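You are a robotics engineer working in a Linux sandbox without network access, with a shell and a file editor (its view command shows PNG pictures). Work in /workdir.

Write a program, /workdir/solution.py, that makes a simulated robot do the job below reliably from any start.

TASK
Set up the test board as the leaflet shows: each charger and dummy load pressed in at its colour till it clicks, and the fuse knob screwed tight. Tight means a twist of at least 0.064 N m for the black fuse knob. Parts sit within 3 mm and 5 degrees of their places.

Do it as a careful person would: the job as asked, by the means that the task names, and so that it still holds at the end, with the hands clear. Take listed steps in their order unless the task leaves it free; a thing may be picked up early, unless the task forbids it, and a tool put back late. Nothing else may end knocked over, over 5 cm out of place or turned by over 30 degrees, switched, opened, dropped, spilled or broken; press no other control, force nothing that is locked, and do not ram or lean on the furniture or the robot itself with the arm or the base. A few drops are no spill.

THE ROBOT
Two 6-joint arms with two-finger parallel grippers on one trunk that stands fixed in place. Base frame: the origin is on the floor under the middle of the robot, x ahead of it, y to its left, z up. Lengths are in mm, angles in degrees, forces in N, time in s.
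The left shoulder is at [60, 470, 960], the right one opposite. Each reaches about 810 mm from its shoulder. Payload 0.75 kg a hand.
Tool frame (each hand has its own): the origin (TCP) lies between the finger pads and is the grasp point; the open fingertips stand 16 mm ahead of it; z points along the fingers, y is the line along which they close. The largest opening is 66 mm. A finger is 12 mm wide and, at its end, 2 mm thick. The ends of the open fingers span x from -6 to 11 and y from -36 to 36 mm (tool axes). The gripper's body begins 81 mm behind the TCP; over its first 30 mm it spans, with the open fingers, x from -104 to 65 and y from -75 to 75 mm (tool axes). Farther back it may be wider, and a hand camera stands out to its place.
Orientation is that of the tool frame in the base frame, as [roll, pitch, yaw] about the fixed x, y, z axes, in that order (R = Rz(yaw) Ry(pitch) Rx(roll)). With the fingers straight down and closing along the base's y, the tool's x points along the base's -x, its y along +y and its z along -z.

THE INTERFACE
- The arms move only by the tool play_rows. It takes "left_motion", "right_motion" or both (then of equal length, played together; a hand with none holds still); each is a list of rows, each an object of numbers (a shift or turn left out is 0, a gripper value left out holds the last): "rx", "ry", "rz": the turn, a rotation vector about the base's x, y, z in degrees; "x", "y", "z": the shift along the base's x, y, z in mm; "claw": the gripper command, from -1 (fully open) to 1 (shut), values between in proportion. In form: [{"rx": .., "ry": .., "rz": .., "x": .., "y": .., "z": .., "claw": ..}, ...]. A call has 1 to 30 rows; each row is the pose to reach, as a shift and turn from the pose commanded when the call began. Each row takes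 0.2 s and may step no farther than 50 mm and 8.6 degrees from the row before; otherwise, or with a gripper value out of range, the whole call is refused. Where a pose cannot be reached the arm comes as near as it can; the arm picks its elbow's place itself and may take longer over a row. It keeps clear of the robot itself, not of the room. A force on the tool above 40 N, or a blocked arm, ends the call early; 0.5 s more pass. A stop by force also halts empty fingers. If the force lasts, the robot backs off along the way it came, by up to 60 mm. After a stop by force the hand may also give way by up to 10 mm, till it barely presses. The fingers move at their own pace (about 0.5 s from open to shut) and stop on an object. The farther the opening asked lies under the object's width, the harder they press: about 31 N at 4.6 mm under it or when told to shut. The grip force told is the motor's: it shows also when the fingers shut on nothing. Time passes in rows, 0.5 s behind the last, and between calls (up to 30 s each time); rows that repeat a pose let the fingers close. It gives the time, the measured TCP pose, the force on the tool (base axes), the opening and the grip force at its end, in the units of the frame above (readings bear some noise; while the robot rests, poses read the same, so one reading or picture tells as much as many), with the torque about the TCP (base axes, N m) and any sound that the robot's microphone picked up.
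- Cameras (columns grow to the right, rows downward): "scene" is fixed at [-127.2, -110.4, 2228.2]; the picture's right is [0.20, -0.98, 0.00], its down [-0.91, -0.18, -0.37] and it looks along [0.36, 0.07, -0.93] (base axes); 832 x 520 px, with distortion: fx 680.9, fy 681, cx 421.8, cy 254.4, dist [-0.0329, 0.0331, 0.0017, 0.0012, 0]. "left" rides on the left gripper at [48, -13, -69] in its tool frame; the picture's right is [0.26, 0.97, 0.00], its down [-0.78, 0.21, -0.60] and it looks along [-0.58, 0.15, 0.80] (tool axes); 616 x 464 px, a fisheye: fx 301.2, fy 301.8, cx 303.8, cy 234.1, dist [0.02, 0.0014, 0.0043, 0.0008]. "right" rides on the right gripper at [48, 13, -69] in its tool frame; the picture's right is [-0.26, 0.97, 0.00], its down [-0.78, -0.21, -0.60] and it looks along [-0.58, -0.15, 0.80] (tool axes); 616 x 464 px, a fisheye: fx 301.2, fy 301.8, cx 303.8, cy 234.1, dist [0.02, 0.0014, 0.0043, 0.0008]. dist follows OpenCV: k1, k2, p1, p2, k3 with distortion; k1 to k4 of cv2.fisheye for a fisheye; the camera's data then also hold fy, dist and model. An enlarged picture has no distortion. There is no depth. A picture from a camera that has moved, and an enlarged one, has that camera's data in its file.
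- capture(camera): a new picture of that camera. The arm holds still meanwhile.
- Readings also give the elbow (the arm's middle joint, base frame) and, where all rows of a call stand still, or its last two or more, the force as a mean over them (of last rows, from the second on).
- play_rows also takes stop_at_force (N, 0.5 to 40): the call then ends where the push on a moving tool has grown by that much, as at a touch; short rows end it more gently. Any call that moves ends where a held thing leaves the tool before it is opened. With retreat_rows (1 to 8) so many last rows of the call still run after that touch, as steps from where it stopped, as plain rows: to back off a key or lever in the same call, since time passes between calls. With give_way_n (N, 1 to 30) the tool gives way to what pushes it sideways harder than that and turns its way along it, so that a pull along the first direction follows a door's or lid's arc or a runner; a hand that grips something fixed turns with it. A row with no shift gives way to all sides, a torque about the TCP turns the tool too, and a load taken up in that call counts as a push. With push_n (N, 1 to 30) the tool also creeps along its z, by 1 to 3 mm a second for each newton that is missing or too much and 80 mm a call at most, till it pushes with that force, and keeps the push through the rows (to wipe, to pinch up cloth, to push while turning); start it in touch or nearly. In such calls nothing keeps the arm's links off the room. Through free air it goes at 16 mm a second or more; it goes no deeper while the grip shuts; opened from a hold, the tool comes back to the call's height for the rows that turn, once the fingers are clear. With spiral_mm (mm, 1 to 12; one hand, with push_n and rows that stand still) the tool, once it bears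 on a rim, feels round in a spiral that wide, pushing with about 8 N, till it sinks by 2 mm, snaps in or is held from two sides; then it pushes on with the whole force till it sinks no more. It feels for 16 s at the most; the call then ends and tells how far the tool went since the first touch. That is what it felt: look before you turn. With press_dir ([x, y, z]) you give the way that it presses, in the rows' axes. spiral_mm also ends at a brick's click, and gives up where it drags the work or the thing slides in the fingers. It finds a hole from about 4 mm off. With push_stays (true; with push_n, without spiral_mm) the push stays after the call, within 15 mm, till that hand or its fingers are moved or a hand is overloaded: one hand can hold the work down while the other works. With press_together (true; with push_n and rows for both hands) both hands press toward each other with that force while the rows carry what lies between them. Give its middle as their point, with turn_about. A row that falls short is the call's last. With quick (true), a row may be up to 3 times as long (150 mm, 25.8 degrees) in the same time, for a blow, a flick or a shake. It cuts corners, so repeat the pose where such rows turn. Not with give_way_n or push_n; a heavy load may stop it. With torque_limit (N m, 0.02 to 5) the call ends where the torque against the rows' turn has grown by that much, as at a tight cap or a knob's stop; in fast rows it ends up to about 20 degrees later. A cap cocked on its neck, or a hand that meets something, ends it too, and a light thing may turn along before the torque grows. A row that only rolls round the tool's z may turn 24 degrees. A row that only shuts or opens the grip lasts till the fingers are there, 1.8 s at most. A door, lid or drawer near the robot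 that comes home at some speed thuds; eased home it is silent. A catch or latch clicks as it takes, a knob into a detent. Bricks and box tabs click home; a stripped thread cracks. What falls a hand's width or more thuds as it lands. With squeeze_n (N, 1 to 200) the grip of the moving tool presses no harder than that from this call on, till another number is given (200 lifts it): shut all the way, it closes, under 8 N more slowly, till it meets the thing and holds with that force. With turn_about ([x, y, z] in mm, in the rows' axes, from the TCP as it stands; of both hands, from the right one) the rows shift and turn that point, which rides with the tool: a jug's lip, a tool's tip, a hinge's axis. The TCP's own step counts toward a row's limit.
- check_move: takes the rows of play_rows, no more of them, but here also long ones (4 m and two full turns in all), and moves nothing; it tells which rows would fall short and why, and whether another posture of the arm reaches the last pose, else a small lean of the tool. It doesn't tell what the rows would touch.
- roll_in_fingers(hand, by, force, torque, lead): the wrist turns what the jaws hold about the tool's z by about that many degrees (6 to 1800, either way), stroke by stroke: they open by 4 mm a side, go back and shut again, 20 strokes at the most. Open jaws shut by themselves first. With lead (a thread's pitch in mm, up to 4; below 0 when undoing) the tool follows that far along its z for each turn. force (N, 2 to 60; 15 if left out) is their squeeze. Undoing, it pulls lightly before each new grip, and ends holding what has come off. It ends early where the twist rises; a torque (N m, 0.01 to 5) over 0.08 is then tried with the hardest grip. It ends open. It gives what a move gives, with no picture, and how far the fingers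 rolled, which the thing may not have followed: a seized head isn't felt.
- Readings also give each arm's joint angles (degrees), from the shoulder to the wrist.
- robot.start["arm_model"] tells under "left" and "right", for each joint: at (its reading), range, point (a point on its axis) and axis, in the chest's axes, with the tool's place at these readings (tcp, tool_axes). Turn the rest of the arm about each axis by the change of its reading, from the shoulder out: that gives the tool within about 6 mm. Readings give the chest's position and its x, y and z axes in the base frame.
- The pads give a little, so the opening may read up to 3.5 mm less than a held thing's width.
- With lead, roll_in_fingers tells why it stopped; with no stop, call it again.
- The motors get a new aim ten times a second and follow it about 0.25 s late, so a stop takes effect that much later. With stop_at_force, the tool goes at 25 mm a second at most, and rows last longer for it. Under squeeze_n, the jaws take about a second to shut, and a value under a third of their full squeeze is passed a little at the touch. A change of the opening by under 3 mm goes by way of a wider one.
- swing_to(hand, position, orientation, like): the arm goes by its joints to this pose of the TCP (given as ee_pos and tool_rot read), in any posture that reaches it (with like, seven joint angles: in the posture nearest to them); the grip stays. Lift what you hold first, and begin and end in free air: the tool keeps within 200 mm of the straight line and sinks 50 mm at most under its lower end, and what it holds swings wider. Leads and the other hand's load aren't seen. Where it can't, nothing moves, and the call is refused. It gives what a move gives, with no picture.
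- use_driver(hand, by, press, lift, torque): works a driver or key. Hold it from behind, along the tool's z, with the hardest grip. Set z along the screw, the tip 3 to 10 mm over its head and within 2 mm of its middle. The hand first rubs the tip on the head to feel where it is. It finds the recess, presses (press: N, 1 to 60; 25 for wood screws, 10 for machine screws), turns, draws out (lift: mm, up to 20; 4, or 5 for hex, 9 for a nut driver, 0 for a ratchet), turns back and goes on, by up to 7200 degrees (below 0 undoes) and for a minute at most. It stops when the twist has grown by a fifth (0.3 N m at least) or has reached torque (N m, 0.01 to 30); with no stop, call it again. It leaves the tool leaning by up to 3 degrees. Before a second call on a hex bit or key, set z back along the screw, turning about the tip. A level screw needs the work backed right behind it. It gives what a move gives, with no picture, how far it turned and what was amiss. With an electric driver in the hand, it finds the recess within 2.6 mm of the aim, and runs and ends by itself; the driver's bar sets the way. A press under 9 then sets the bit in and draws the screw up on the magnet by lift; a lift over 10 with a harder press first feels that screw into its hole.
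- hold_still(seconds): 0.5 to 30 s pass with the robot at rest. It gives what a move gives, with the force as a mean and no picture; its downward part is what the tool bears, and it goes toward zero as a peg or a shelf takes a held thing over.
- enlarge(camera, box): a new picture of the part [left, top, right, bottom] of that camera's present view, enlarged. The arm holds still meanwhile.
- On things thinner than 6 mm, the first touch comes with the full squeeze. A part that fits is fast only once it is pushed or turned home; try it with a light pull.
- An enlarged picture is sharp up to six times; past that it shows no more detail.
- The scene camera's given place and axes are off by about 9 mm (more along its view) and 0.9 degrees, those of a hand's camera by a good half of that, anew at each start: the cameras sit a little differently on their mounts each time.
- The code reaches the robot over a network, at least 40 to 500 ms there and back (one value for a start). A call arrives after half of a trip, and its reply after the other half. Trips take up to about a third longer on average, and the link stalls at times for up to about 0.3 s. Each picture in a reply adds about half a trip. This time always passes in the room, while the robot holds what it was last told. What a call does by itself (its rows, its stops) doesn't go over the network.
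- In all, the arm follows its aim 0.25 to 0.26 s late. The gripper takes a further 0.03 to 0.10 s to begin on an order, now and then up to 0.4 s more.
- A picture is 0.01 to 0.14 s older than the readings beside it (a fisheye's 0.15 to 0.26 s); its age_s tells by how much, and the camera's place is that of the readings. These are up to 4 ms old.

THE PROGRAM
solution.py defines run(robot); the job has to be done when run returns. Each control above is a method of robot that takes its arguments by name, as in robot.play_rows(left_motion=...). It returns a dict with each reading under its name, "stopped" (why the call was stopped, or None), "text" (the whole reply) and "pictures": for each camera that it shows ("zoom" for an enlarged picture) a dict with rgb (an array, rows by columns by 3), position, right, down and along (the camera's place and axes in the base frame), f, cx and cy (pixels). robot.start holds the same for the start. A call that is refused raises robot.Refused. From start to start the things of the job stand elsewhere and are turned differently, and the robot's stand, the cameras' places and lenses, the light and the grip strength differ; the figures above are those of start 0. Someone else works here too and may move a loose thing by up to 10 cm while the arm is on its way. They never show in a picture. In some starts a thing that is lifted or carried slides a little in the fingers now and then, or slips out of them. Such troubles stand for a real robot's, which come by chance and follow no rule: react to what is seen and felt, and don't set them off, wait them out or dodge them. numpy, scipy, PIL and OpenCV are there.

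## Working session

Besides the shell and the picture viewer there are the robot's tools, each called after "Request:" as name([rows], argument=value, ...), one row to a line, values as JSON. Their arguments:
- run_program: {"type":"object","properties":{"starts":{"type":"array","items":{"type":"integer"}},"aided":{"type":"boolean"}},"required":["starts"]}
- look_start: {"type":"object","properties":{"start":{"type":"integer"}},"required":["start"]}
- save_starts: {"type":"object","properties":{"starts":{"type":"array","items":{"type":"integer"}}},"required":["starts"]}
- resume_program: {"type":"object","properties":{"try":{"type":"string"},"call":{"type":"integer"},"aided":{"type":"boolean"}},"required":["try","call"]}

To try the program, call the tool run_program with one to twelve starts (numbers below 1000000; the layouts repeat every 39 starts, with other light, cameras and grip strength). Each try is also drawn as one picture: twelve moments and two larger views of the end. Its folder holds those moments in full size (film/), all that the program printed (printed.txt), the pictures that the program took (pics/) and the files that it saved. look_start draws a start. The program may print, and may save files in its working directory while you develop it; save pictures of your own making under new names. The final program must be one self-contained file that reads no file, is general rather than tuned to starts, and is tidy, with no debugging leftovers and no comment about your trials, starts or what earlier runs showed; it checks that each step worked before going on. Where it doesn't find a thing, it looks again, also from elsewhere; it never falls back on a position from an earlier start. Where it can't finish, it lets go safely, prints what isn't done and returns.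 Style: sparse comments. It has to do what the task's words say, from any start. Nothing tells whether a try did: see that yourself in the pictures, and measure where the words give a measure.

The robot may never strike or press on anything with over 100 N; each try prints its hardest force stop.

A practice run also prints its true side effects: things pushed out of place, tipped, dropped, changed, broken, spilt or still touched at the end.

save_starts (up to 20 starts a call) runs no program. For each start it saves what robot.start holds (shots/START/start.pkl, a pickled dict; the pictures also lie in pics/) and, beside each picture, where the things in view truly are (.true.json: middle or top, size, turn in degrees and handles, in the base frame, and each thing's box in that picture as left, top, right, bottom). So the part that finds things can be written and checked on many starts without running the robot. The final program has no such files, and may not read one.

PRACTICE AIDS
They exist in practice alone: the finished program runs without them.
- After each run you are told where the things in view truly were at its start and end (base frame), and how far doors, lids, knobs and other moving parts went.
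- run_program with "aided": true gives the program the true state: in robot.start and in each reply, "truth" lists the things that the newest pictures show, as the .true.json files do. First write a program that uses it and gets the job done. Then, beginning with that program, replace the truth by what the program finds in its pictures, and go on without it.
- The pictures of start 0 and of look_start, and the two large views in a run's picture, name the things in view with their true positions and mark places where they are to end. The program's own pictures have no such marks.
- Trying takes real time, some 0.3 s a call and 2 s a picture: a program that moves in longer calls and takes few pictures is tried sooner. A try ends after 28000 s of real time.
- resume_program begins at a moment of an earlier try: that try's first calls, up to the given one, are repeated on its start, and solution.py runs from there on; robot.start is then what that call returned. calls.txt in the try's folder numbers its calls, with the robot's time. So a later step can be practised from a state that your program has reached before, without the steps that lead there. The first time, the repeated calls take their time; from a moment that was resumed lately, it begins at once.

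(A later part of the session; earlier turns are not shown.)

```bash
cd /workdir/dev; cat src/f_bench.py src/g_plan.py
```

```text
# ---------------------------------------------------------------- the bench

GRID_LOW, GRID_HIGH, CELL = np.array([0.0, -800]), np.array([1000.0, 900]), 2.0
GRID = np.stack(np.meshgrid(*(np.arange(a, b, CELL) for a, b in zip(GRID_LOW, GRID_HIGH)), [TABLE], indexing="ij"), -1)[:, :, 0]
BLOCK_HALF, BLOCK_TOP = np.array([75.0, 100]), TABLE + 26
BLOCK_BOX = corners((*-BLOCK_HALF, -26), (*BLOCK_HALF, 0))
ROLL_TOP = TABLE + 48
ROLL_BOX = np.vstack([circle(Z * z, 60.5, 24)[:, :3] for z in (0, -48)])


def paint_block(x, y):
    inner = (np.abs(x) < BLOCK_HALF[0]) & (np.abs(y) < BLOCK_HALF[1])
    ring = (np.abs(x) < BLOCK_HALF[0] + 24) & (np.abs(y) < BLOCK_HALF[1] + 24) & ~inner
    return {"block": inner / inner.sum() - ring / ring.sum(), "bench": (ring / ring.sum() - inner / inner.sum()) / 2}


def paint_roll(x, y):
    ring = np.abs(np.hypot(x, y) - 52) < 8
    rest = (np.hypot(x, y) < 76) & ~ring
    return {"yellow": ring / ring.sum() - rest / rest.sum() / 2}


def cells(points):
    index = np.clip(np.round((points[..., :2] - GRID_LOW) / CELL).astype(int), 0, np.array(GRID.shape[:2]) - 1)
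    return index[..., 0], index[..., 1]


def footprint(points):
    out = np.zeros(GRID.shape[:2], np.uint8)
    outline = cv2.convexHull(((points[:, :2] - GRID_LOW) / CELL)[:, ::-1].astype(np.float32))
    return cv2.fillConvexPoly(out, np.round(outline * 8).astype(np.int32), 1, shift=3) > 0


class Relief:
    """Heights over the bench, grown sideways by several margins."""

    def __init__(self, heights, margins=(2, 4, 6, 10), above=2.5):
        self.margins = np.array(margins)
        self.layers = np.dstack([cv2.dilate(heights, disc(m / CELL)) for m in margins]) + np.float32(above)

    def room(self, tools, points):
        """The widest margin that the points keep at each tool pose, or 0."""
        if not tools.size:
            return np.zeros(tools.shape[:-2])
        rows = np.moveaxis(tools[..., :3, :], -2, 0).reshape(3, -1, 4).astype(np.float32)
        x, y, z = rows @ np.vstack([points.T, np.ones(len(points))]).astype(np.float32)
        under = cv2.remap(self.layers, (y - float(GRID_LOW[1])) / CELL, (x - float(GRID_LOW[0])) / CELL, cv2.INTER_NEAREST,
                          borderMode=cv2.BORDER_REPLICATE).reshape(z.shape + (-1,))
        return np.max([(z > under[..., k]).all(1) * m for k, m in enumerate(self.margins)], 0).reshape(tools.shape[:-2])


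class Bench:
    """Where the things are, and which parts of the bench have been seen bare."""

    def __init__(self):
        self.board, self.blocks, self.roll = None, [], None
        self.parts = [Part(kind, colour) for kind in (CHARGER, LOAD) for colour in COLOURS] + [Part(KNOB, "black")]
        self.seen, self.bare = np.zeros((2,) + GRID.shape[:2], bool)
        self.clutter, self.ground, self.misses = 105, None, {}

    def mounted(self):
        return [part for part in self.parts if part.done]

    def set_board(self, T):
        for part in self.mounted():
            part.T = T @ inv(self.board) @ part.T
        self.board = T

    def solids(self, without=()):
        """The convex pieces of all known things."""
        found = [apply(T, BLOCK_BOX) for T in self.blocks]
        found += [apply(T, box) for T, box, name in ((self.board, BOARD_BOX, "board"), (self.roll, ROLL_BOX, "roll"))
                  if T is not None and name not in without]
        return found + [apply(part.T, piece) for part in self.parts if part.T is not None and not part.held and part not in without
                        for piece in (part.kind.body, part.kind.stem_box)]

    def find_blocks(self, views):
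        edges, fits = rectangle((0, 0, 0), BLOCK_HALF, 4, 5), []
        for view in views:
            for place, score in TopView(view, BLOCK_TOP, (150, -600), (900, 700), 5.0).matches(paint_block, 160, np.arange(0, 180, 5.0), 3):
                if score > 0.6:
                    T = flat_pose(place[0], place[1], BLOCK_TOP, place[2])
                    fits.append(fit_edges([view], lambda eye: edges, T, (12, 8, 5, 3, 2), (15, 15, 0.5, 0.3, 0.3, 6)))
        found = []
        for T in [fit.T for fit in sorted(fits, key=Fit.merit, reverse=True) if fit.merit() > 0.4 * len(edges)] + self.blocks:
            if all(gap(T, other)[0] > 150 for other in found):
                found.append(T)
        self.blocks = found[:2]

    def find_roll(self, views):
        found = [TopView(view, ROLL_TOP, (150, -600), (900, 800), 3.0).matches(paint_roll, 78, np.zeros(1), 1)[0] for view in views]
        place, score = max(found, key=lambda item: item[1])
        if score > 0.45:
            self.roll = flat_pose(place[0], place[1], ROLL_TOP, 0)

    def levels(self, view, pixel):
        """The levels on which something that shows at a pixel may rest, and whether they have holes."""
        found, covered = [], False
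        for T, half in [(T, BLOCK_HALF) for T in self.blocks] + [(self.board, BOARD_HALF)]:
            outside = (np.abs(apply(inv(T), view.on_level(pixel, T[2, 3] + 20))[:2]) - half).max()
            found += [(T[2, 3], True)] * int(outside < 8)
            covered |= outside < -25
        return found + [(TABLE, False)] * int(not covered)

    def patches(self, view, part):
        """The middles of the patches of colour that could be this part."""
        mask = (view.material(part.colour) & (view.hidden == 0)).astype(np.uint8)
        mask = cv2.morphologyEx(mask, cv2.MORPH_OPEN, disc(max(1, 1.3 * view.scale(view.on_level(view.centre, TABLE)))))
        ground = view.material("bench").copy()
        for solid in self.solids():
            ground |= view.mask(solid) > 0
        count, labels, stats, middles = cv2.connectedComponentsWithStats(mask)
        for k in range(1, count):
            scale = view.scale(view.on_level(middles[k], TABLE + 25))
            if part.kind.areas[0] < stats[k, cv2.CC_STAT_AREA] / scale ** 2 < part.kind.areas[1] and view.ray(middles[k])[2] < -0.4:
                distance = cv2.distanceTransform((labels != k).astype(np.uint8), cv2.DIST_L2, 3) / scale
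                ring = (distance > 5) & (distance < 14)
                if ground[ring].sum() > 0.45 * (ground | (view.hidden == 0))[ring].sum():
                    yield middles[k]

    def uncluttered(self, view):
        """The same view without the colours of the board, the tape roll and the parts already mounted."""
        view = copy.copy(view)
        view.material("bench")
        board = view.mask(apply(self.board, BOARD_BOX * 1.02)) > 0
        print_ = sum(view.mask(apply(self.board, corners(s - (27, 46, 0), s + (27, -26, 0)))) for s in SOCKETS.values()) > 0
        view.masks = {name: mask & ~(board if name in ("white", "black") else print_) for name, mask in view.masks.items()}
        if self.roll is not None:
            for name in ("yellow", "white", "black"):
                view.masks[name] &= view.mask(apply(self.roll, ROLL_BOX * 1.04)) == 0
        for part in self.parts:
            if part.done:
                view.masks[part.colour] &= view.mask(apply(part.T, part.kind.body * 1.15)) == 0
        return view

    def leads(self, views, parts):
        """What could be the parts in the views, as (score, part, fit), the likeliest first."""
        found = []
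        for view in map(self.uncluttered, views):
            for part in parts:
                for pixel in self.patches(view, part):
                    score, fit = recognise(view, part, pixel, self.levels(view, pixel))
                    if score > 0.7:
                        shown = view.free(view.project(apply(fit.T, part.kind.shell))).mean()
                        found.append((score - 1 + shown, part, fit))
        return sorted(found, key=lambda lead: -lead[0])

    def observe(self, views):
        """Takes in wide views. Parts that stand plainly in a block are known from them; the rest get leads."""
        self.find_blocks(views)
        self.find_roll(views)
        parts, placed = [part for part in self.parts if not part.done and not part.held], []
        for score, part, fit in self.leads(views, parts):
            middle = apply(fit.T, part.kind.middle)
            if any(other.colour == part.colour and norm(middle - spot) < 32 for other, spot in placed):
                continue
            first = all(other is not part for other, _ in placed)
            placed.append((part, middle))
            if first and part.sure and score > 1.45 and 10 < norm(middle - apply(part.T, part.kind.middle)) < 160:
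                part.sure = False
            if first and not part.sure:
                part.T, part.sunk, part.leads = fit.T, fit.sunk, []
                part.sure = fit.sunk and score > 1.45 and fit.T[2, 3] < BLOCK_TOP + 3
            part.leads += [fit.T] * (not part.sure and len(part.leads) < 4)
        for view in views:
            self.note_bare(view)

    def confirm(self, view, part):
        """Finds a part in a close view, in whatever way it rests."""
        leads = self.leads([view], [part])
        part.sure = bool(leads) and leads[0][0] > 1.35
        if part.sure:
            part.T, part.sunk, part.leads = leads[0][2].T, leads[0][2].sunk, []

    def refine(self, view, part):
        """Corrects a part's pose in a close view; if it isn't there, it may be elsewhere in the picture."""
        view = self.uncluttered(view)
        sigma = (6, 6, 1, 1.2, 1.2, 8) if np.abs(part.T[2, :3]).max() > 0.99 else (6, 6, 3, 5, 5, 8)
        fit = max((fit_part(view, part, T, not part.sunk, sigma=sigma) for T in (part.T, align(view, part, [part.T], 14)[0][1])), key=Fit.merit)
        if fit.share + align(view, part, [fit.T], 2)[0][0] > 1.45:
            part.T = fit.T
        else:
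            self.confirm(view, part)

    def shows(self, view, part):
        """Whether a mounted part can be made out in its seat."""
        view = copy.copy(view)
        for other in self.mounted():
            if other is not part and (other.colour != part.colour or other.kind is LOAD) and \
                    norm(apply(other.T, other.kind.middle) - view.eye) < norm(apply(part.T, part.kind.middle) - view.eye):
                view.hide(apply(other.T, other.kind.body))
        fit = fit_part(view, part, part.T, False, sigma=(2, 2, 2, 1, 1, 1))
        score = align(view, part, [fit.T], 2)[0][0]
        trace('shows', part.name, fit.share, fit.count, score, (fit.T - part.T)[:3, 3])
        return fit.share + score > 1.1 and gap(fit.T, part.T)[0] < 6

    def note_bare(self, view):
        known = np.zeros_like(view.hidden)
        for solid in self.solids():
            known |= view.mask(solid)
        known = cv2.dilate(known, disc(2 + 4 * view.scale(view.on_level(view.centre, TABLE))))
        pixels = view.project(GRID)
        seen = view.free(pixels) & ((GRID - view.eye) @ view.T[:3, 2] > 10)
        self.seen, self.ground = self.seen | seen, None
        self.bare |= seen & (sample((view.material("bench") | known).astype(np.uint8), pixels) > 0)

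    def surroundings(self):
        """What isn't known counts as tall, and as rising farther back, where it joins the things behind and beside the bench."""
        unknown = cv2.morphologyEx((~self.bare).astype(np.uint8), cv2.MORPH_OPEN, disc(3)) > 0
        labels = ndimage.label(unknown)[0]
        x, y = GRID[..., 0], GRID[..., 1]
        tall = (labels == labels[-1, 0]) & unknown & ((x > 600) | (y > 560) | (self.seen & (x > 330)))
        slope = np.clip(2 * CELL * cv2.distanceTransform(tall.astype(np.uint8), cv2.DIST_L2, 3), self.clutter, 320)
        rise = np.select([tall & (y > 600), tall, x < 185, unknown & (x > 290)], [2000, slope, 95, 55], unknown * 6.0)
        return (TABLE + rise).astype(np.float32)

    def heights(self, without=()):
        if self.ground is None:
            self.ground = self.surroundings()
        heights = self.ground.copy()
        for solid in self.solids(without):
            covered = footprint(solid)
            np.maximum(heights, solid[:, 2].max(), out=heights, where=covered, casting="unsafe")
        return heights

# ---------------------------------------------------------------- grasps

GAPS = (14.0, 8.0)              # how much wider than the part the fingers open
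LEANS = (0, 12, 24, 34, 41, 48, 55, 70, 90, 110, 125, 135, 143)     # of the hand against the part's axis
STEEPEST = 56                   # the most that the hand leans at the board


def rate(arm, tools, spans, relief):
    """How good it is to bring the hand down to tool poses around things of these spans, and how far to open it."""
    tilt = np.degrees(np.arccos(np.clip(-tools[..., 2, 2], -1, 1)))
    able = (tilt < 64) & (np.abs(tools[..., 2, 1]) < 0.22)
    slack, opening, merit = np.zeros(able.shape), np.zeros(able.shape), np.full(able.shape, -np.inf)
    slack[able] = np.minimum(arm.slack(tools[able]), arm.slack(pose(Z * 45) @ tools[able]) + 2)
    for span, (rank, extra) in itertools.product(np.unique(spans), enumerate(GAPS)):
        index = np.nonzero((slack > 1) & (spans == span) & (merit < 2 - rank) & (span + extra < OPEN + 3))
        room = relief.room(tools[index], hand_points(span + extra))
        value = np.where(room > 0, np.interp(room, (2, 4, 6, 10), (0, 1.6, 2.3, 2.8)) - 0.9 * rank, -np.inf)
        opening[index] = np.where(value > merit[index], min(span + extra, OPEN), opening[index])
        merit[index] = np.maximum(value, merit[index])
    return merit + np.interp(slack, (1, 6, 16), (0, 1.5, 2.5)) - (tilt / 42) ** 2, opening


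class Grasps:
    """The ways to hold a kind of part. Those that don't fit the board serve to move the part to a better place."""

    def __init__(self, kind, spots):
        self.kind, found = kind, []
        for axis, lean, flip in itertools.product([X, Y][:1 if kind is KNOB else 2], LEANS, (1, -1)):
            for rank, (height, aside) in enumerate(spots):
                point = Z * height + np.cross(axis, Z) * aside * (lean > 20)
                for skew in (0, -12, 12, -22, 22) if rank < 2 and lean > 30 else (0,):
                    fits = lean < STEEPEST and height > kind.height * 0.45 and not skew
                    found.append(self.entry(axis * flip, rot(axis * lean) @ -Z, point, skew, fits, lean, 0.35 * rank + abs(skew) / 9))
        if kind is CHARGER:
            for lean, flip, aside, skew in itertools.product((0, -20, 20, -35, 35, -48, 48), (1, -1), (0, -8, 8), (0, -15, 15)):
                z = rot(Z * lean) @ -Y
                point = np.array([aside, 9 + abs(lean) / 18, kind.height / 2])
                found.append(self.entry(Z * flip, z, point, skew, False, 90, 2 + abs(aside) / 12 + abs(skew) / 9))
        self.held, self.taking, self.width, self.span, self.fits, self.lean, self.quality = map(np.array, zip(*found))
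        self.holding = np.linalg.inv(self.held)
        self.turns = np.array([pose(R=spin(2, yaw)) for yaw in range(0, 360, 15 if kind is KNOB else 180)])

    def entry(self, y, z, point, skew, fits, lean, flaw):
        """A skewed hand turns the lying part as the fingers close."""
        R = np.array([np.cross(y, z), y, z]).T
        tool = pose(point - R @ PAD, R)
        taking = turned(tool, skew * (Y if y[2] else np.cross(y, Z)), point)
        width, span = (2 * np.abs(apply(inv(T), self.kind.body)[:, 1]).max() for T in (tool, taking))
        hides_stem = fits and tool[2, 0] > 0.05
        return inv(tool), taking, round(width), round(span), fits, lean, 0.6 - 3 * hides_stem - flaw

    def merits(self, arm, T, relief, wanted, taking=False, near=None):
        """For each wanted grasp of a part at T: the merit, tool pose and opening of the best way to apply it."""
        chosen = np.nonzero(wanted)[0]
        tools = T @ self.turns @ (self.taking if taking else self.holding)[chosen, None]
        merit, opening = rate(arm, tools, (self.span if taking else self.width)[chosen, None], relief)
        if near is not None:
            merit -= 1.5 * norm(norm(tools[..., :3, :3] - near[:3, :3]))
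        out = np.full(len(wanted), -np.inf), np.zeros((len(wanted), 4, 4)), np.zeros(len(wanted))
        for whole, values in zip(out, (merit, tools, opening)):
            whole[chosen] = values[np.arange(len(chosen)), merit.argmax(1)]
        return out


GRASPS = {CHARGER: Grasps(CHARGER, [(28, 3), (34, 5), (21, 4), (38, 6), (13, 4), (7, 5)]),
          LOAD: Grasps(LOAD, [(23, 1), (26, 4), (29, 2)]),
          KNOB: Grasps(KNOB, [(10, 0), (12.5, 3), (6, 2)])}


@dataclass
class Plan:
    """How to take a part; onward rates each grasp for what follows, which may be a stopover on the bench."""
    merit: float
    arm: Arm = None
    grasp: int = 0
    tool: np.ndarray = None
    opening: float = 0.0
    onward: np.ndarray = None
    stopover: np.ndarray = None


def levelled(part):
    """The pose of a part that rests flat, freed of its small errors in tilt and height, and the latter error."""
    T, k = part.T, np.abs(part.T[2, :3]).argmax()
    if abs(T[2, k]) > 0.997:
        T = turned(T, turn_onto(T[:3, k] * np.sign(T[2, k]), Z), apply(T, part.kind.middle))
    low = apply(T, part.kind.hull)[:, 2].min() - TABLE
    error = Z * low * (abs(low) < 4 and not part.sunk)
    return shifted(T, -error), error


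class Planner:
    """Chooses grasps for one part among the things as they stand."""

    def __init__(self, bench, arms, part, near=None):
        self.bench, self.arms, self.part, self.grasps = bench, arms, part, GRASPS[part.kind]
        self.relief = Relief(bench.heights([part]), above=1.5)
        T, self.error = levelled(part)
        self.picks = {arm: self.grasps.merits(arm, T, self.relief, self.grasps.lean >= 0, True, near) for arm in arms}

    def seats(self, arm):
        return self.grasps.merits(arm, self.bench.board @ self.part.seat, self.relief, self.grasps.fits)[0]

    def best(self, arm, onward, stopover=None):
        merit, tools, openings = self.picks[arm]
        total = merit + onward + self.grasps.quality - self.bench.misses.get((self.part, arm), 0)
        k = total.argmax()
        return Plan(total[k], arm, k, shifted(tools[k], self.error), openings[k], onward, stopover)

    def direct(self):
        return max((self.best(arm, self.seats(arm)) for arm in self.arms), key=lambda plan: plan.merit)

    def stopovers(self, random, count, upright=False):
        """Poses in which the part would rest well clear of everything else."""
        kind = self.part.kind
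        free = ndimage.distance_transform_edt(self.relief.layers[..., 0] < TABLE + 4) * CELL
        free[(GRID[..., 0] < 280) | (GRID[..., 0] > 640) | (np.abs(GRID[..., 1]) > 480)] = 0
        spots = GRID[free >= min(60, free.max() - 8)]
        for spot in spots[random.integers(len(spots), size=count)]:
            axis = Z if upright else Y if kind is not KNOB and random.random() < 0.3 else X
            R = spin(2, random.uniform(0, 360)) @ rot(90 * axis)
            yield pose(spot - R @ kind.middle + Z * (R[2] @ kind.middle - (kind.hull @ R[2]).min()), R)

    def indirect(self, random, count=160):
        """The best way to lay the part down so that it can then be taken to the board."""
        grasps, plans = self.grasps, [Plan(-np.inf)]
        seats = {arm: self.seats(arm) for arm in self.arms}
        for T in self.stopovers(random, count // 3 if self.part.kind is KNOB else count):
            later = max((grasps.merits(arm, T, self.relief, seats[arm] > -np.inf)[0] + seats[arm] + grasps.quality).max()
                        for arm in self.arms)
            for arm in self.arms if later > -np.inf else []:
                laying = grasps.merits(arm, T, self.relief, self.picks[arm][0] > -np.inf)[0]
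                plans.append(self.best(arm, laying + 1.5 * later, T))
        return max(plans, key=lambda plan: plan.merit)

    def target(self, arm, poses):
        """The best of the poses for the part as the arm now holds it, with the opening to let go of it; or None."""
        poses = (np.array(poses)[:, None] @ self.grasps.turns).reshape(-1, 4, 4)
        tools = poses @ inv(arm.held)
        merit, opening = rate(arm, tools, np.array(arm.span), self.relief)
        k = np.argmax(merit - 0.5 * norm(norm(tools[:, :3, :3] - arm.tool[:3, :3])))
        return (poses[k], opening[k]) if merit[k] > -np.inf else None


def screwing_tools(turns):
    """Upright tool poses over the knob, in the board's frame; at no turn the hand's taller side faces the loads."""
    return np.array([pose(FUSE + Z * 21, spin(2, turn) @ rot(X * 180)) for turn in turns])
```

```bash
cd /workdir/dev; cat src/h_tow.py src/i_survey.py
```

```text
# ---------------------------------------------------------------- moving the board

BOARD_RIM = rectangle((0, 0, 0), BOARD_HALF, 0, 16)[:, :3]
HANDLES = {"red": 5, "green": 4, "white": 2}        # the chargers that can tow the board, and how well
FEET = 172.0                    # from the board's middle to the feet at either end
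MOST_TWIST = 8.0                # N m that towing may ask of an arm's waist


def towed(boards, handle, points):
    """The board's poses when a point of it is drawn a short way; the feet at the other end trail behind."""
    feet = -X * FEET * np.sign(handle[0])
    yaw = heading(points - (boards @ np.r_[feet, 1])[..., :3]) - heading(handle - feet)
    return board_pose(np.concatenate([(points - spin(2, yaw) @ handle)[..., :2], yaw[..., None]], -1))


def towing_force(boards, handle, way):
    """Roughly what it takes to draw that point along the directions way."""
    axis = boards[..., :3, 0]
    along = (way * axis).sum(-1, keepdims=True)
    return 4200 / (FEET + abs(handle[0])) * (way - along * axis) + 11 * (along + np.tanh(3 * along)) * axis


@dataclass
class Tow:
    """A way to move the board; hold is the tool's pose in the board's frame, and route the way of the charger."""
    cost: float
    part: Part = None
    arm: Arm = None
    hold: np.ndarray = None
    route: np.ndarray = None


class Placing:
    """Judges places of the board by how well the arms could do the remaining work there."""

    def __init__(self, bench, arms, parts):
        self.bench, self.arms, self.parts = bench, arms, parts
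        self.needs = [self.ways(part) for part in parts]
        self.screwing = screwing_tools((-40, -20, 0, 20, 40))
        heights = bench.heights(["board"] + bench.mounted())
        self.relief, self.free = Relief(heights, (10,), 8), ndimage.distance_transform_edt(heights < TABLE + 3) * CELL

    def holds(self, part, usable, neighbours):
        """The tool poses, in the board's frame, that hold a seated part and keep clear of its neighbours."""
        grasps, board = GRASPS[part.kind], self.bench.board
        heights = np.zeros(GRID.shape[:2], np.float32)
        for other in sorted(neighbours, key=lambda other: other.seat[2, 3]):
            body = apply(board @ other.seat, other.kind.body)
            heights[footprint(body)] = body[:, 2].max()
        k = np.unique(np.c_[grasps.width, grasps.lean, grasps.held[:, 1, :2].round()][usable], axis=0, return_index=True)[1]
        tools = part.seat @ grasps.turns[::3 if part.kind is KNOB else 1, None] @ grasps.holding[usable][k]
        clear = np.zeros(tools.shape[:2], bool)
        for j, width in enumerate(grasps.width[usable][k]):
            clear[:, j] = Relief(heights, (2,)).room(board @ tools[:, j], hand_points(width + GAPS[1])) > 0
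        return tools[clear]

    def ways(self, part):
        """How the part could be brought to its seat, as (arm, tool poses, added cost)."""
        grasps, found = GRASPS[part.kind], []
        cleared = copy.copy(self.bench)
        cleared.parts = [other for other in self.bench.parts if other.done or not other.sunk]
        picks = Planner(cleared, self.arms, part).picks
        neighbours = [other for other in self.bench.parts[:5 if part.kind is CHARGER else 10] if other is not part]
        laid = (grasps.lean > 35) & (grasps.lean < 50) & (grasps.width == 2 * part.kind.half[0])
        for arm in self.arms:
            for usable, cost in ((picks[arm][0] > 0.5, 0), (laid, 4 if part.kind is CHARGER else 9)):
                found.append((arm, self.holds(part, usable & grasps.fits, neighbours), cost))
        return sorted((way for way in found if len(way[1])), key=lambda way: way[2])

    def costs(self, boards):
        def cost(slack):
            return 0.25 * np.clip(11 - slack, 0, None) + (slack < 4) * (20 + 0.5 * (4 - slack))
        total = np.min([cost(np.sort(arm.slack(boards[:, None] @ self.screwing))[:, 2]) for arm in self.arms], 0) * 2
        for part, ways in zip(self.parts, self.needs):
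            best = np.full(len(boards), 500.0)
            for arm, tools, extra in ways:
                open_ = best > extra
                best[open_] = np.minimum(best[open_], extra + cost(arm.slack(boards[open_, None] @ tools).max(1)))
            beside = (np.linalg.inv(boards) @ np.r_[apply(part.T, part.kind.middle), 1])[:, :2]
            total += best + np.interp(norm(np.clip(np.abs(beside) - BOARD_HALF, 0, None)), (40, 150), (1 if part.sunk else 3, 0))
        return total

    def routes(self, handle, random, count=500, steps=30, step=15.0):
        """Ways with one bend for a point of the board: directions, board poses, and how far the board has room."""
        first, bend, corner = random.uniform((-180, -110, 0), (180, 110, 16), (count, 3)).T[..., None]
        ways = spin(2, first + bend * (np.arange(steps) > corner))[..., 0]
        boards = [np.tile(self.bench.board, (count, 1, 1))]
        for k in range(1, steps):
            boards.append(towed(boards[-1], handle, (boards[-1] @ np.r_[handle, 1])[:, :3] + step * ways[:, k]))
        boards = np.stack(boards, 1)
        room = self.free[cells(BOARD_RIM @ np.swapaxes(boards[..., :3, :3], -1, -2) + boards[..., None, :3, 3])]
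        return ways, boards, np.minimum.accumulate(np.all(room >= np.minimum(room[0, 0] - 2, 18), -1), 1)

    def best_tow(self, part, random, cost):
        """The best way to tow the board by a mounted charger, if it brings the cost below the given one."""
        handle, grasps = SOCKETS[part.colour], GRASPS[CHARGER]
        holds = self.holds(part, grasps.fits & (grasps.width == 2 * CHARGER.half[0]), [p for p in self.bench.mounted() if p is not part])
        ways, boards, roomy = self.routes(handle, random)
        points = (boards @ np.r_[handle, 1])[..., :3]
        slack = np.zeros((len(self.arms),) + roomy.shape + (len(holds),))
        for own, arm in zip(slack, self.arms):
            twist = np.abs(np.cross(points - shoulder(arm.side), towing_force(boards, handle, ways))[..., 2]) / 1000
            able = np.minimum.accumulate(roomy & (twist < MOST_TWIST), 1)
            own[able] = np.minimum(arm.slack(boards[able][:, None] @ holds), arm.slack(pose(Z * 50) @ self.bench.board @ holds) + 4)
        slack = np.minimum.accumulate(slack, 2)
        route, end = np.nonzero(slack.max((0, 3), initial=0)[:, 2:].T > 4)[::-1]
        if not len(route):
            return Tow(cost)
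        places = np.c_[points[route, end + 2, :2] / 20, heading(boards[route, end + 2, :3, 0]) / 4].round()
        distinct = np.unique(places, axis=0, return_index=True)[1]
        route, end = route[distinct], end[distinct] + 2
        costs = self.costs(boards[route, end]) + 5 + 0.15 * end
        for k in [k for k in np.argsort(costs)[:40] if costs[k] < cost]:
            own = slack[:, route[k], end[k]]
            merit = np.where(own > 4, np.minimum(own, 12) - 10 * holds[:, 2, 2], 0)
            for side, hold in zip(*np.unravel_index(np.argsort(-merit, None)[:min(4, np.sum(own > 4))], own.shape)):
                if self.relief.room(boards[route[k], :end[k] + 1] @ holds[hold], hand_points(44)).min() > 0:
                    return Tow(costs[k], part, self.arms[side], holds[hold], points[route[k], :end[k] + 1])
        return Tow(cost)

    def search(self, random):
        """The best tow, or None if the board lies well enough."""
        best = Tow(self.costs(self.bench.board[None])[0])
        trace('cost now', best.cost)
        for part in self.bench.mounted():
            if part.kind is CHARGER and part.colour in HANDLES and best.cost > 7:
                best = min(best, self.best_tow(part, random, best.cost), key=lambda tow: tow.cost)
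        return best if best.part else None

# ---------------------------------------------------------------- moving about and looking

OVERVIEWS = [(460, 130), (520, 410), (460, -30), (520, -310)]
SEARCHES = [(340, -380), (620, -100), (620, 200), (340, 380), (330, 0)]
WORKPLACE = (np.abs(GRID[..., 0] - 480) < 250) & (np.abs(GRID[..., 1] - 60) < 530)


def patch(centre, half, n=7):
    """A square grid of points around a centre."""
    steps = np.linspace(-half, half, n)
    return np.array([(x, y, 0) for x in steps for y in steps]) + centre


class Surveyor:
    """Moves the arms about and keeps track of what is on the bench."""

    def __init__(self, robot):
        self.arms = [Arm(robot, side) for side in SIDES]
        self.bench = Bench()
        self.random = np.random.default_rng(1)

    def ways_up(self, arm, q):
        """Ways from joint positions into freer air, each as (straight part, further positions)."""
        T = arm.tool_at(q)
        hub = np.r_[q[0], 0, 100, 0, 75, q[5]]
        ways = [([q], []), ([q], [hub])]
        for rise in (40, 90, 150):
            path = np.vstack([q, arm.straight(shifted(T, Z * rise), 22, T)])
            if path[:, 2].min() > 16 and path[:, 4].min() > 7 and np.abs(np.diff(path, axis=0)).max() < 25:
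                ways += [(list(path) + [path[-1]], more) for more in ([], [hub])]
        return ways

    def travel(self, arm, goal, width=None):
        """Takes an arm to joint positions on a way that keeps clear of everything; the other arm makes room."""
        for other in self.arms:
            if other is not arm and norm(other.q - PARKED) > 8 and np.any(goal != PARKED):
                self.park(other)
        relief = Relief(self.bench.heights([arm.part]), (4, 10, 20), 10)
        points, options = arm.outline(max(arm.width, width or 0)), []
        for (up, out), (down, back) in itertools.product(self.ways_up(arm, arm.q), self.ways_up(arm, goal)):
            stops = [up[-1]] + out + back + [down[-1]]
            middle = [q for a, b in zip(stops, stops[1:]) for q in np.linspace(a, b, int(np.abs((b - a) * PACE).max()) + 2)[1:]]
            options.append((up[1:] + middle + down[-2::-1], middle))
        best = np.inf, None
        for path, middle in sorted(options, key=lambda option: len(option[0])):
            if len(path) - 2.5 * relief.margins[-1] < best[0]:
                room = relief.room(arm.tool_at(np.array(middle)), points).min()
                best = min(best, (len(path) - 2.5 * room if room else np.inf, path), key=lambda option: option[0])
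        if best[1] is None:
            raise Trouble("there is no clear way for the " + arm.side + " arm")
        arm.go(best[1], width=width)

    def park(self, arm):
        self.travel(arm, PARKED)

    def viewpoints(self, arm, points, distance, lowest):
        """Clear and reachable tool poses that face the points, with the share of them that each shows."""
        n, draw, target = 2500, self.random.uniform, points.mean(0)
        T = np.tile(np.eye(4), (n, 1, 1))
        T[:, :3, :3] = tool_axes(heading(target - shoulder(arm.side)) + draw(-80, 80, n), draw(-20, 40, n), draw(-130, 130, n))
        aim = unit(Z + draw(0.3, 1.6, (n, 1)) * arm.camera[:3, 2])
        T[:, :3, 3] = target - np.einsum("nij,nj->ni", T[:, :3, :3], arm.camera[:3, 3] + aim * draw(*distance, (n, 1)))
        T = T[(arm.slack(T) > 6) & (T[:, 2, 3] > lowest) & (T[:, 1, 3] < 500)]
        T = T[Relief(self.bench.heights([arm.part]), (30,), 30).room(T, arm.outline(OPEN)) > 0]
        if not len(T):
            raise Trouble("there is no place to look from")
        return T, arm.sight(T, points, OPEN if arm.part is None else arm.width)

    def overlook(self, arm, points, distance, lowest=880):
        """A picture of the points from as straight above as can be."""
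        T, shown = self.viewpoints(arm, points, distance, lowest)
        steep = unit((T @ arm.camera)[:, :3, 3] - points.mean(0))[:, 2]
        best = np.argmax(shown + 1.5 * steep - np.abs(arm.joints(T) - arm.q).max(1) / 900)
        self.travel(arm, arm.joints(T[best]), OPEN if arm.part is None else None)
        return arm.look(points)

    def nearest(self, point):
        holding = [arm for arm in self.arms if arm.part is not None]
        return min(holding or self.arms, key=lambda arm: norm(point - shoulder(arm.side)))

    def overview(self, centre, half=240):
        centre = np.r_[centre[:2], TABLE]
        return self.overlook(self.nearest(centre), patch(centre, half), (half * 1.1 + 165, half * 1.1 + 295), 820 + half)

    def sight_board(self, arm, count):
        """Looks at the board from postures that differ as much as can be."""
        points = apply(self.bench.board, BOARD_BOX * (1.15, 1.6, 1))
        T, shown = self.viewpoints(arm, apply(self.bench.board, BOARD_EDGES[::12, :3]), (230, 350), 940)
        Q = arm.joints(T[shown >= np.quantile(shown, 0.6)])
        chosen, found = [np.argmax(norm(Q - Q.mean(0)))], []
        while len(chosen) < count + 3:
            chosen.append(np.argmax(np.min([norm((Q - Q[k]) * (2, 1.5, 1, 1.5, 1.5, 0.7)) for k in chosen], 0)))
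        for k in sorted(chosen[:count], key=lambda k: Q[k, 5]) + chosen[count:]:
            if len(found) < count:
                self.travel(arm, Q[k], OPEN)
                view = arm.look(points)
                fit = search_board(view, place_of(self.bench.board), sigma=(30, 30, 15, 5, 5, 5))
                if fit.share > 0.7 and fit.count > 200:
                    view.white = arm.white = white_of(view, fit.T)
                    found.append((view, inv(view.T) @ fit.T))
        if len(found) < 3:
            raise Trouble("the board could not be seen well")
        return found

    def prepare(self):
        """Finds the board, learns from it how the arms and their cameras truly stand, and finds everything else."""
        bench, sightings = self.bench, []
        for arm in self.arms:
            arm.anchor()
        views = [self.overview(centre) for centre in OVERVIEWS]
        fit = max((search_board(view, sigma=(40, 40, 15, 4, 4, 10)) for view in views), key=Fit.merit)
        if fit.share < 0.6:
            raise Trouble("the board was not found")
        bench.board = board_pose(place_of(fit.T))
        for arm in self.arms[::-1]:
            sightings += self.sight_board(arm, 5)
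        bench.board = board_pose(calibrate(self.arms, sightings, place_of(bench.board)))
        for view in views + [view for view, _ in sightings]:
            view.arm.place(view)
            view.white, view.masks = view.arm.white, None
        bench.observe(views)
        for view, _ in sightings:
            bench.note_bare(view)
        for _ in range(4):
            unseen = cv2.blur((WORKPLACE & ~bench.seen).astype(np.float32), (60, 60))
            if unseen.max() > 0.2:
                bench.observe([self.overview(GRID[np.unravel_index(unseen.argmax(), unseen.shape)], 150)])

    def find_board(self):
        """Looks at the board anew, first around the place where it should be."""
        bench = self.bench
        for attempt in range(4):
            points = apply(bench.board, BOARD_BOX * ((1.3, 3, 1) if attempt else (1.15, 1.9, 1)))
            view = self.overlook(self.nearest(bench.board[:3, 3] + Y * 60 * (-1) ** attempt * attempt), points, (300, 420), 950)
            fit = search_board(view, place_of(bench.board) if attempt < 2 else None, sigma=(40, 40, 1, 0.4, 0.4, 12))
            for part in bench.mounted():
                view.hide(apply(fit.T @ part.seat, part.kind.body))
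            fit = fit_board(view, fit.T, sigma=(10, 10, 1, 0.4, 0.4, 3))
            if fit.share > 0.7 and fit.count > 130:
                bench.set_board(board_pose(place_of(fit.T)))
                return bench.note_bare(view)
        raise Trouble("the board was not found")

    def inspect(self, part):
        """Takes a close look at how a part rests where it seems to be."""
        middle = apply(part.T, part.kind.middle)
        view = self.overlook(self.nearest(middle), patch(middle, 55), (200, 330), 890)
        self.bench.confirm(view, part)
        self.bench.note_bare(view)

    def find(self, part):
        """Makes sure of a part's pose: follows its leads, and looks for more near its last place and all over the bench."""
        places = [] if part.T is None else [(part.T[:3, 3], 170), (part.T[:3, 3], 240)]
        places += [(np.array(centre) + self.random.normal(0, 30, 2), 220) for centre in OVERVIEWS + SEARCHES]
        while not part.sure:
            if part.leads:
                part.T = part.leads.pop(0)
                self.inspect(part)
            elif places:
                centre, half = places.pop(0)
                self.bench.observe([self.overview(np.clip(centre[:2], (330, -450), (640, 480)), half)])
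            else:
                part.T = None
                raise Trouble("the " + part.name + " was not found")
```

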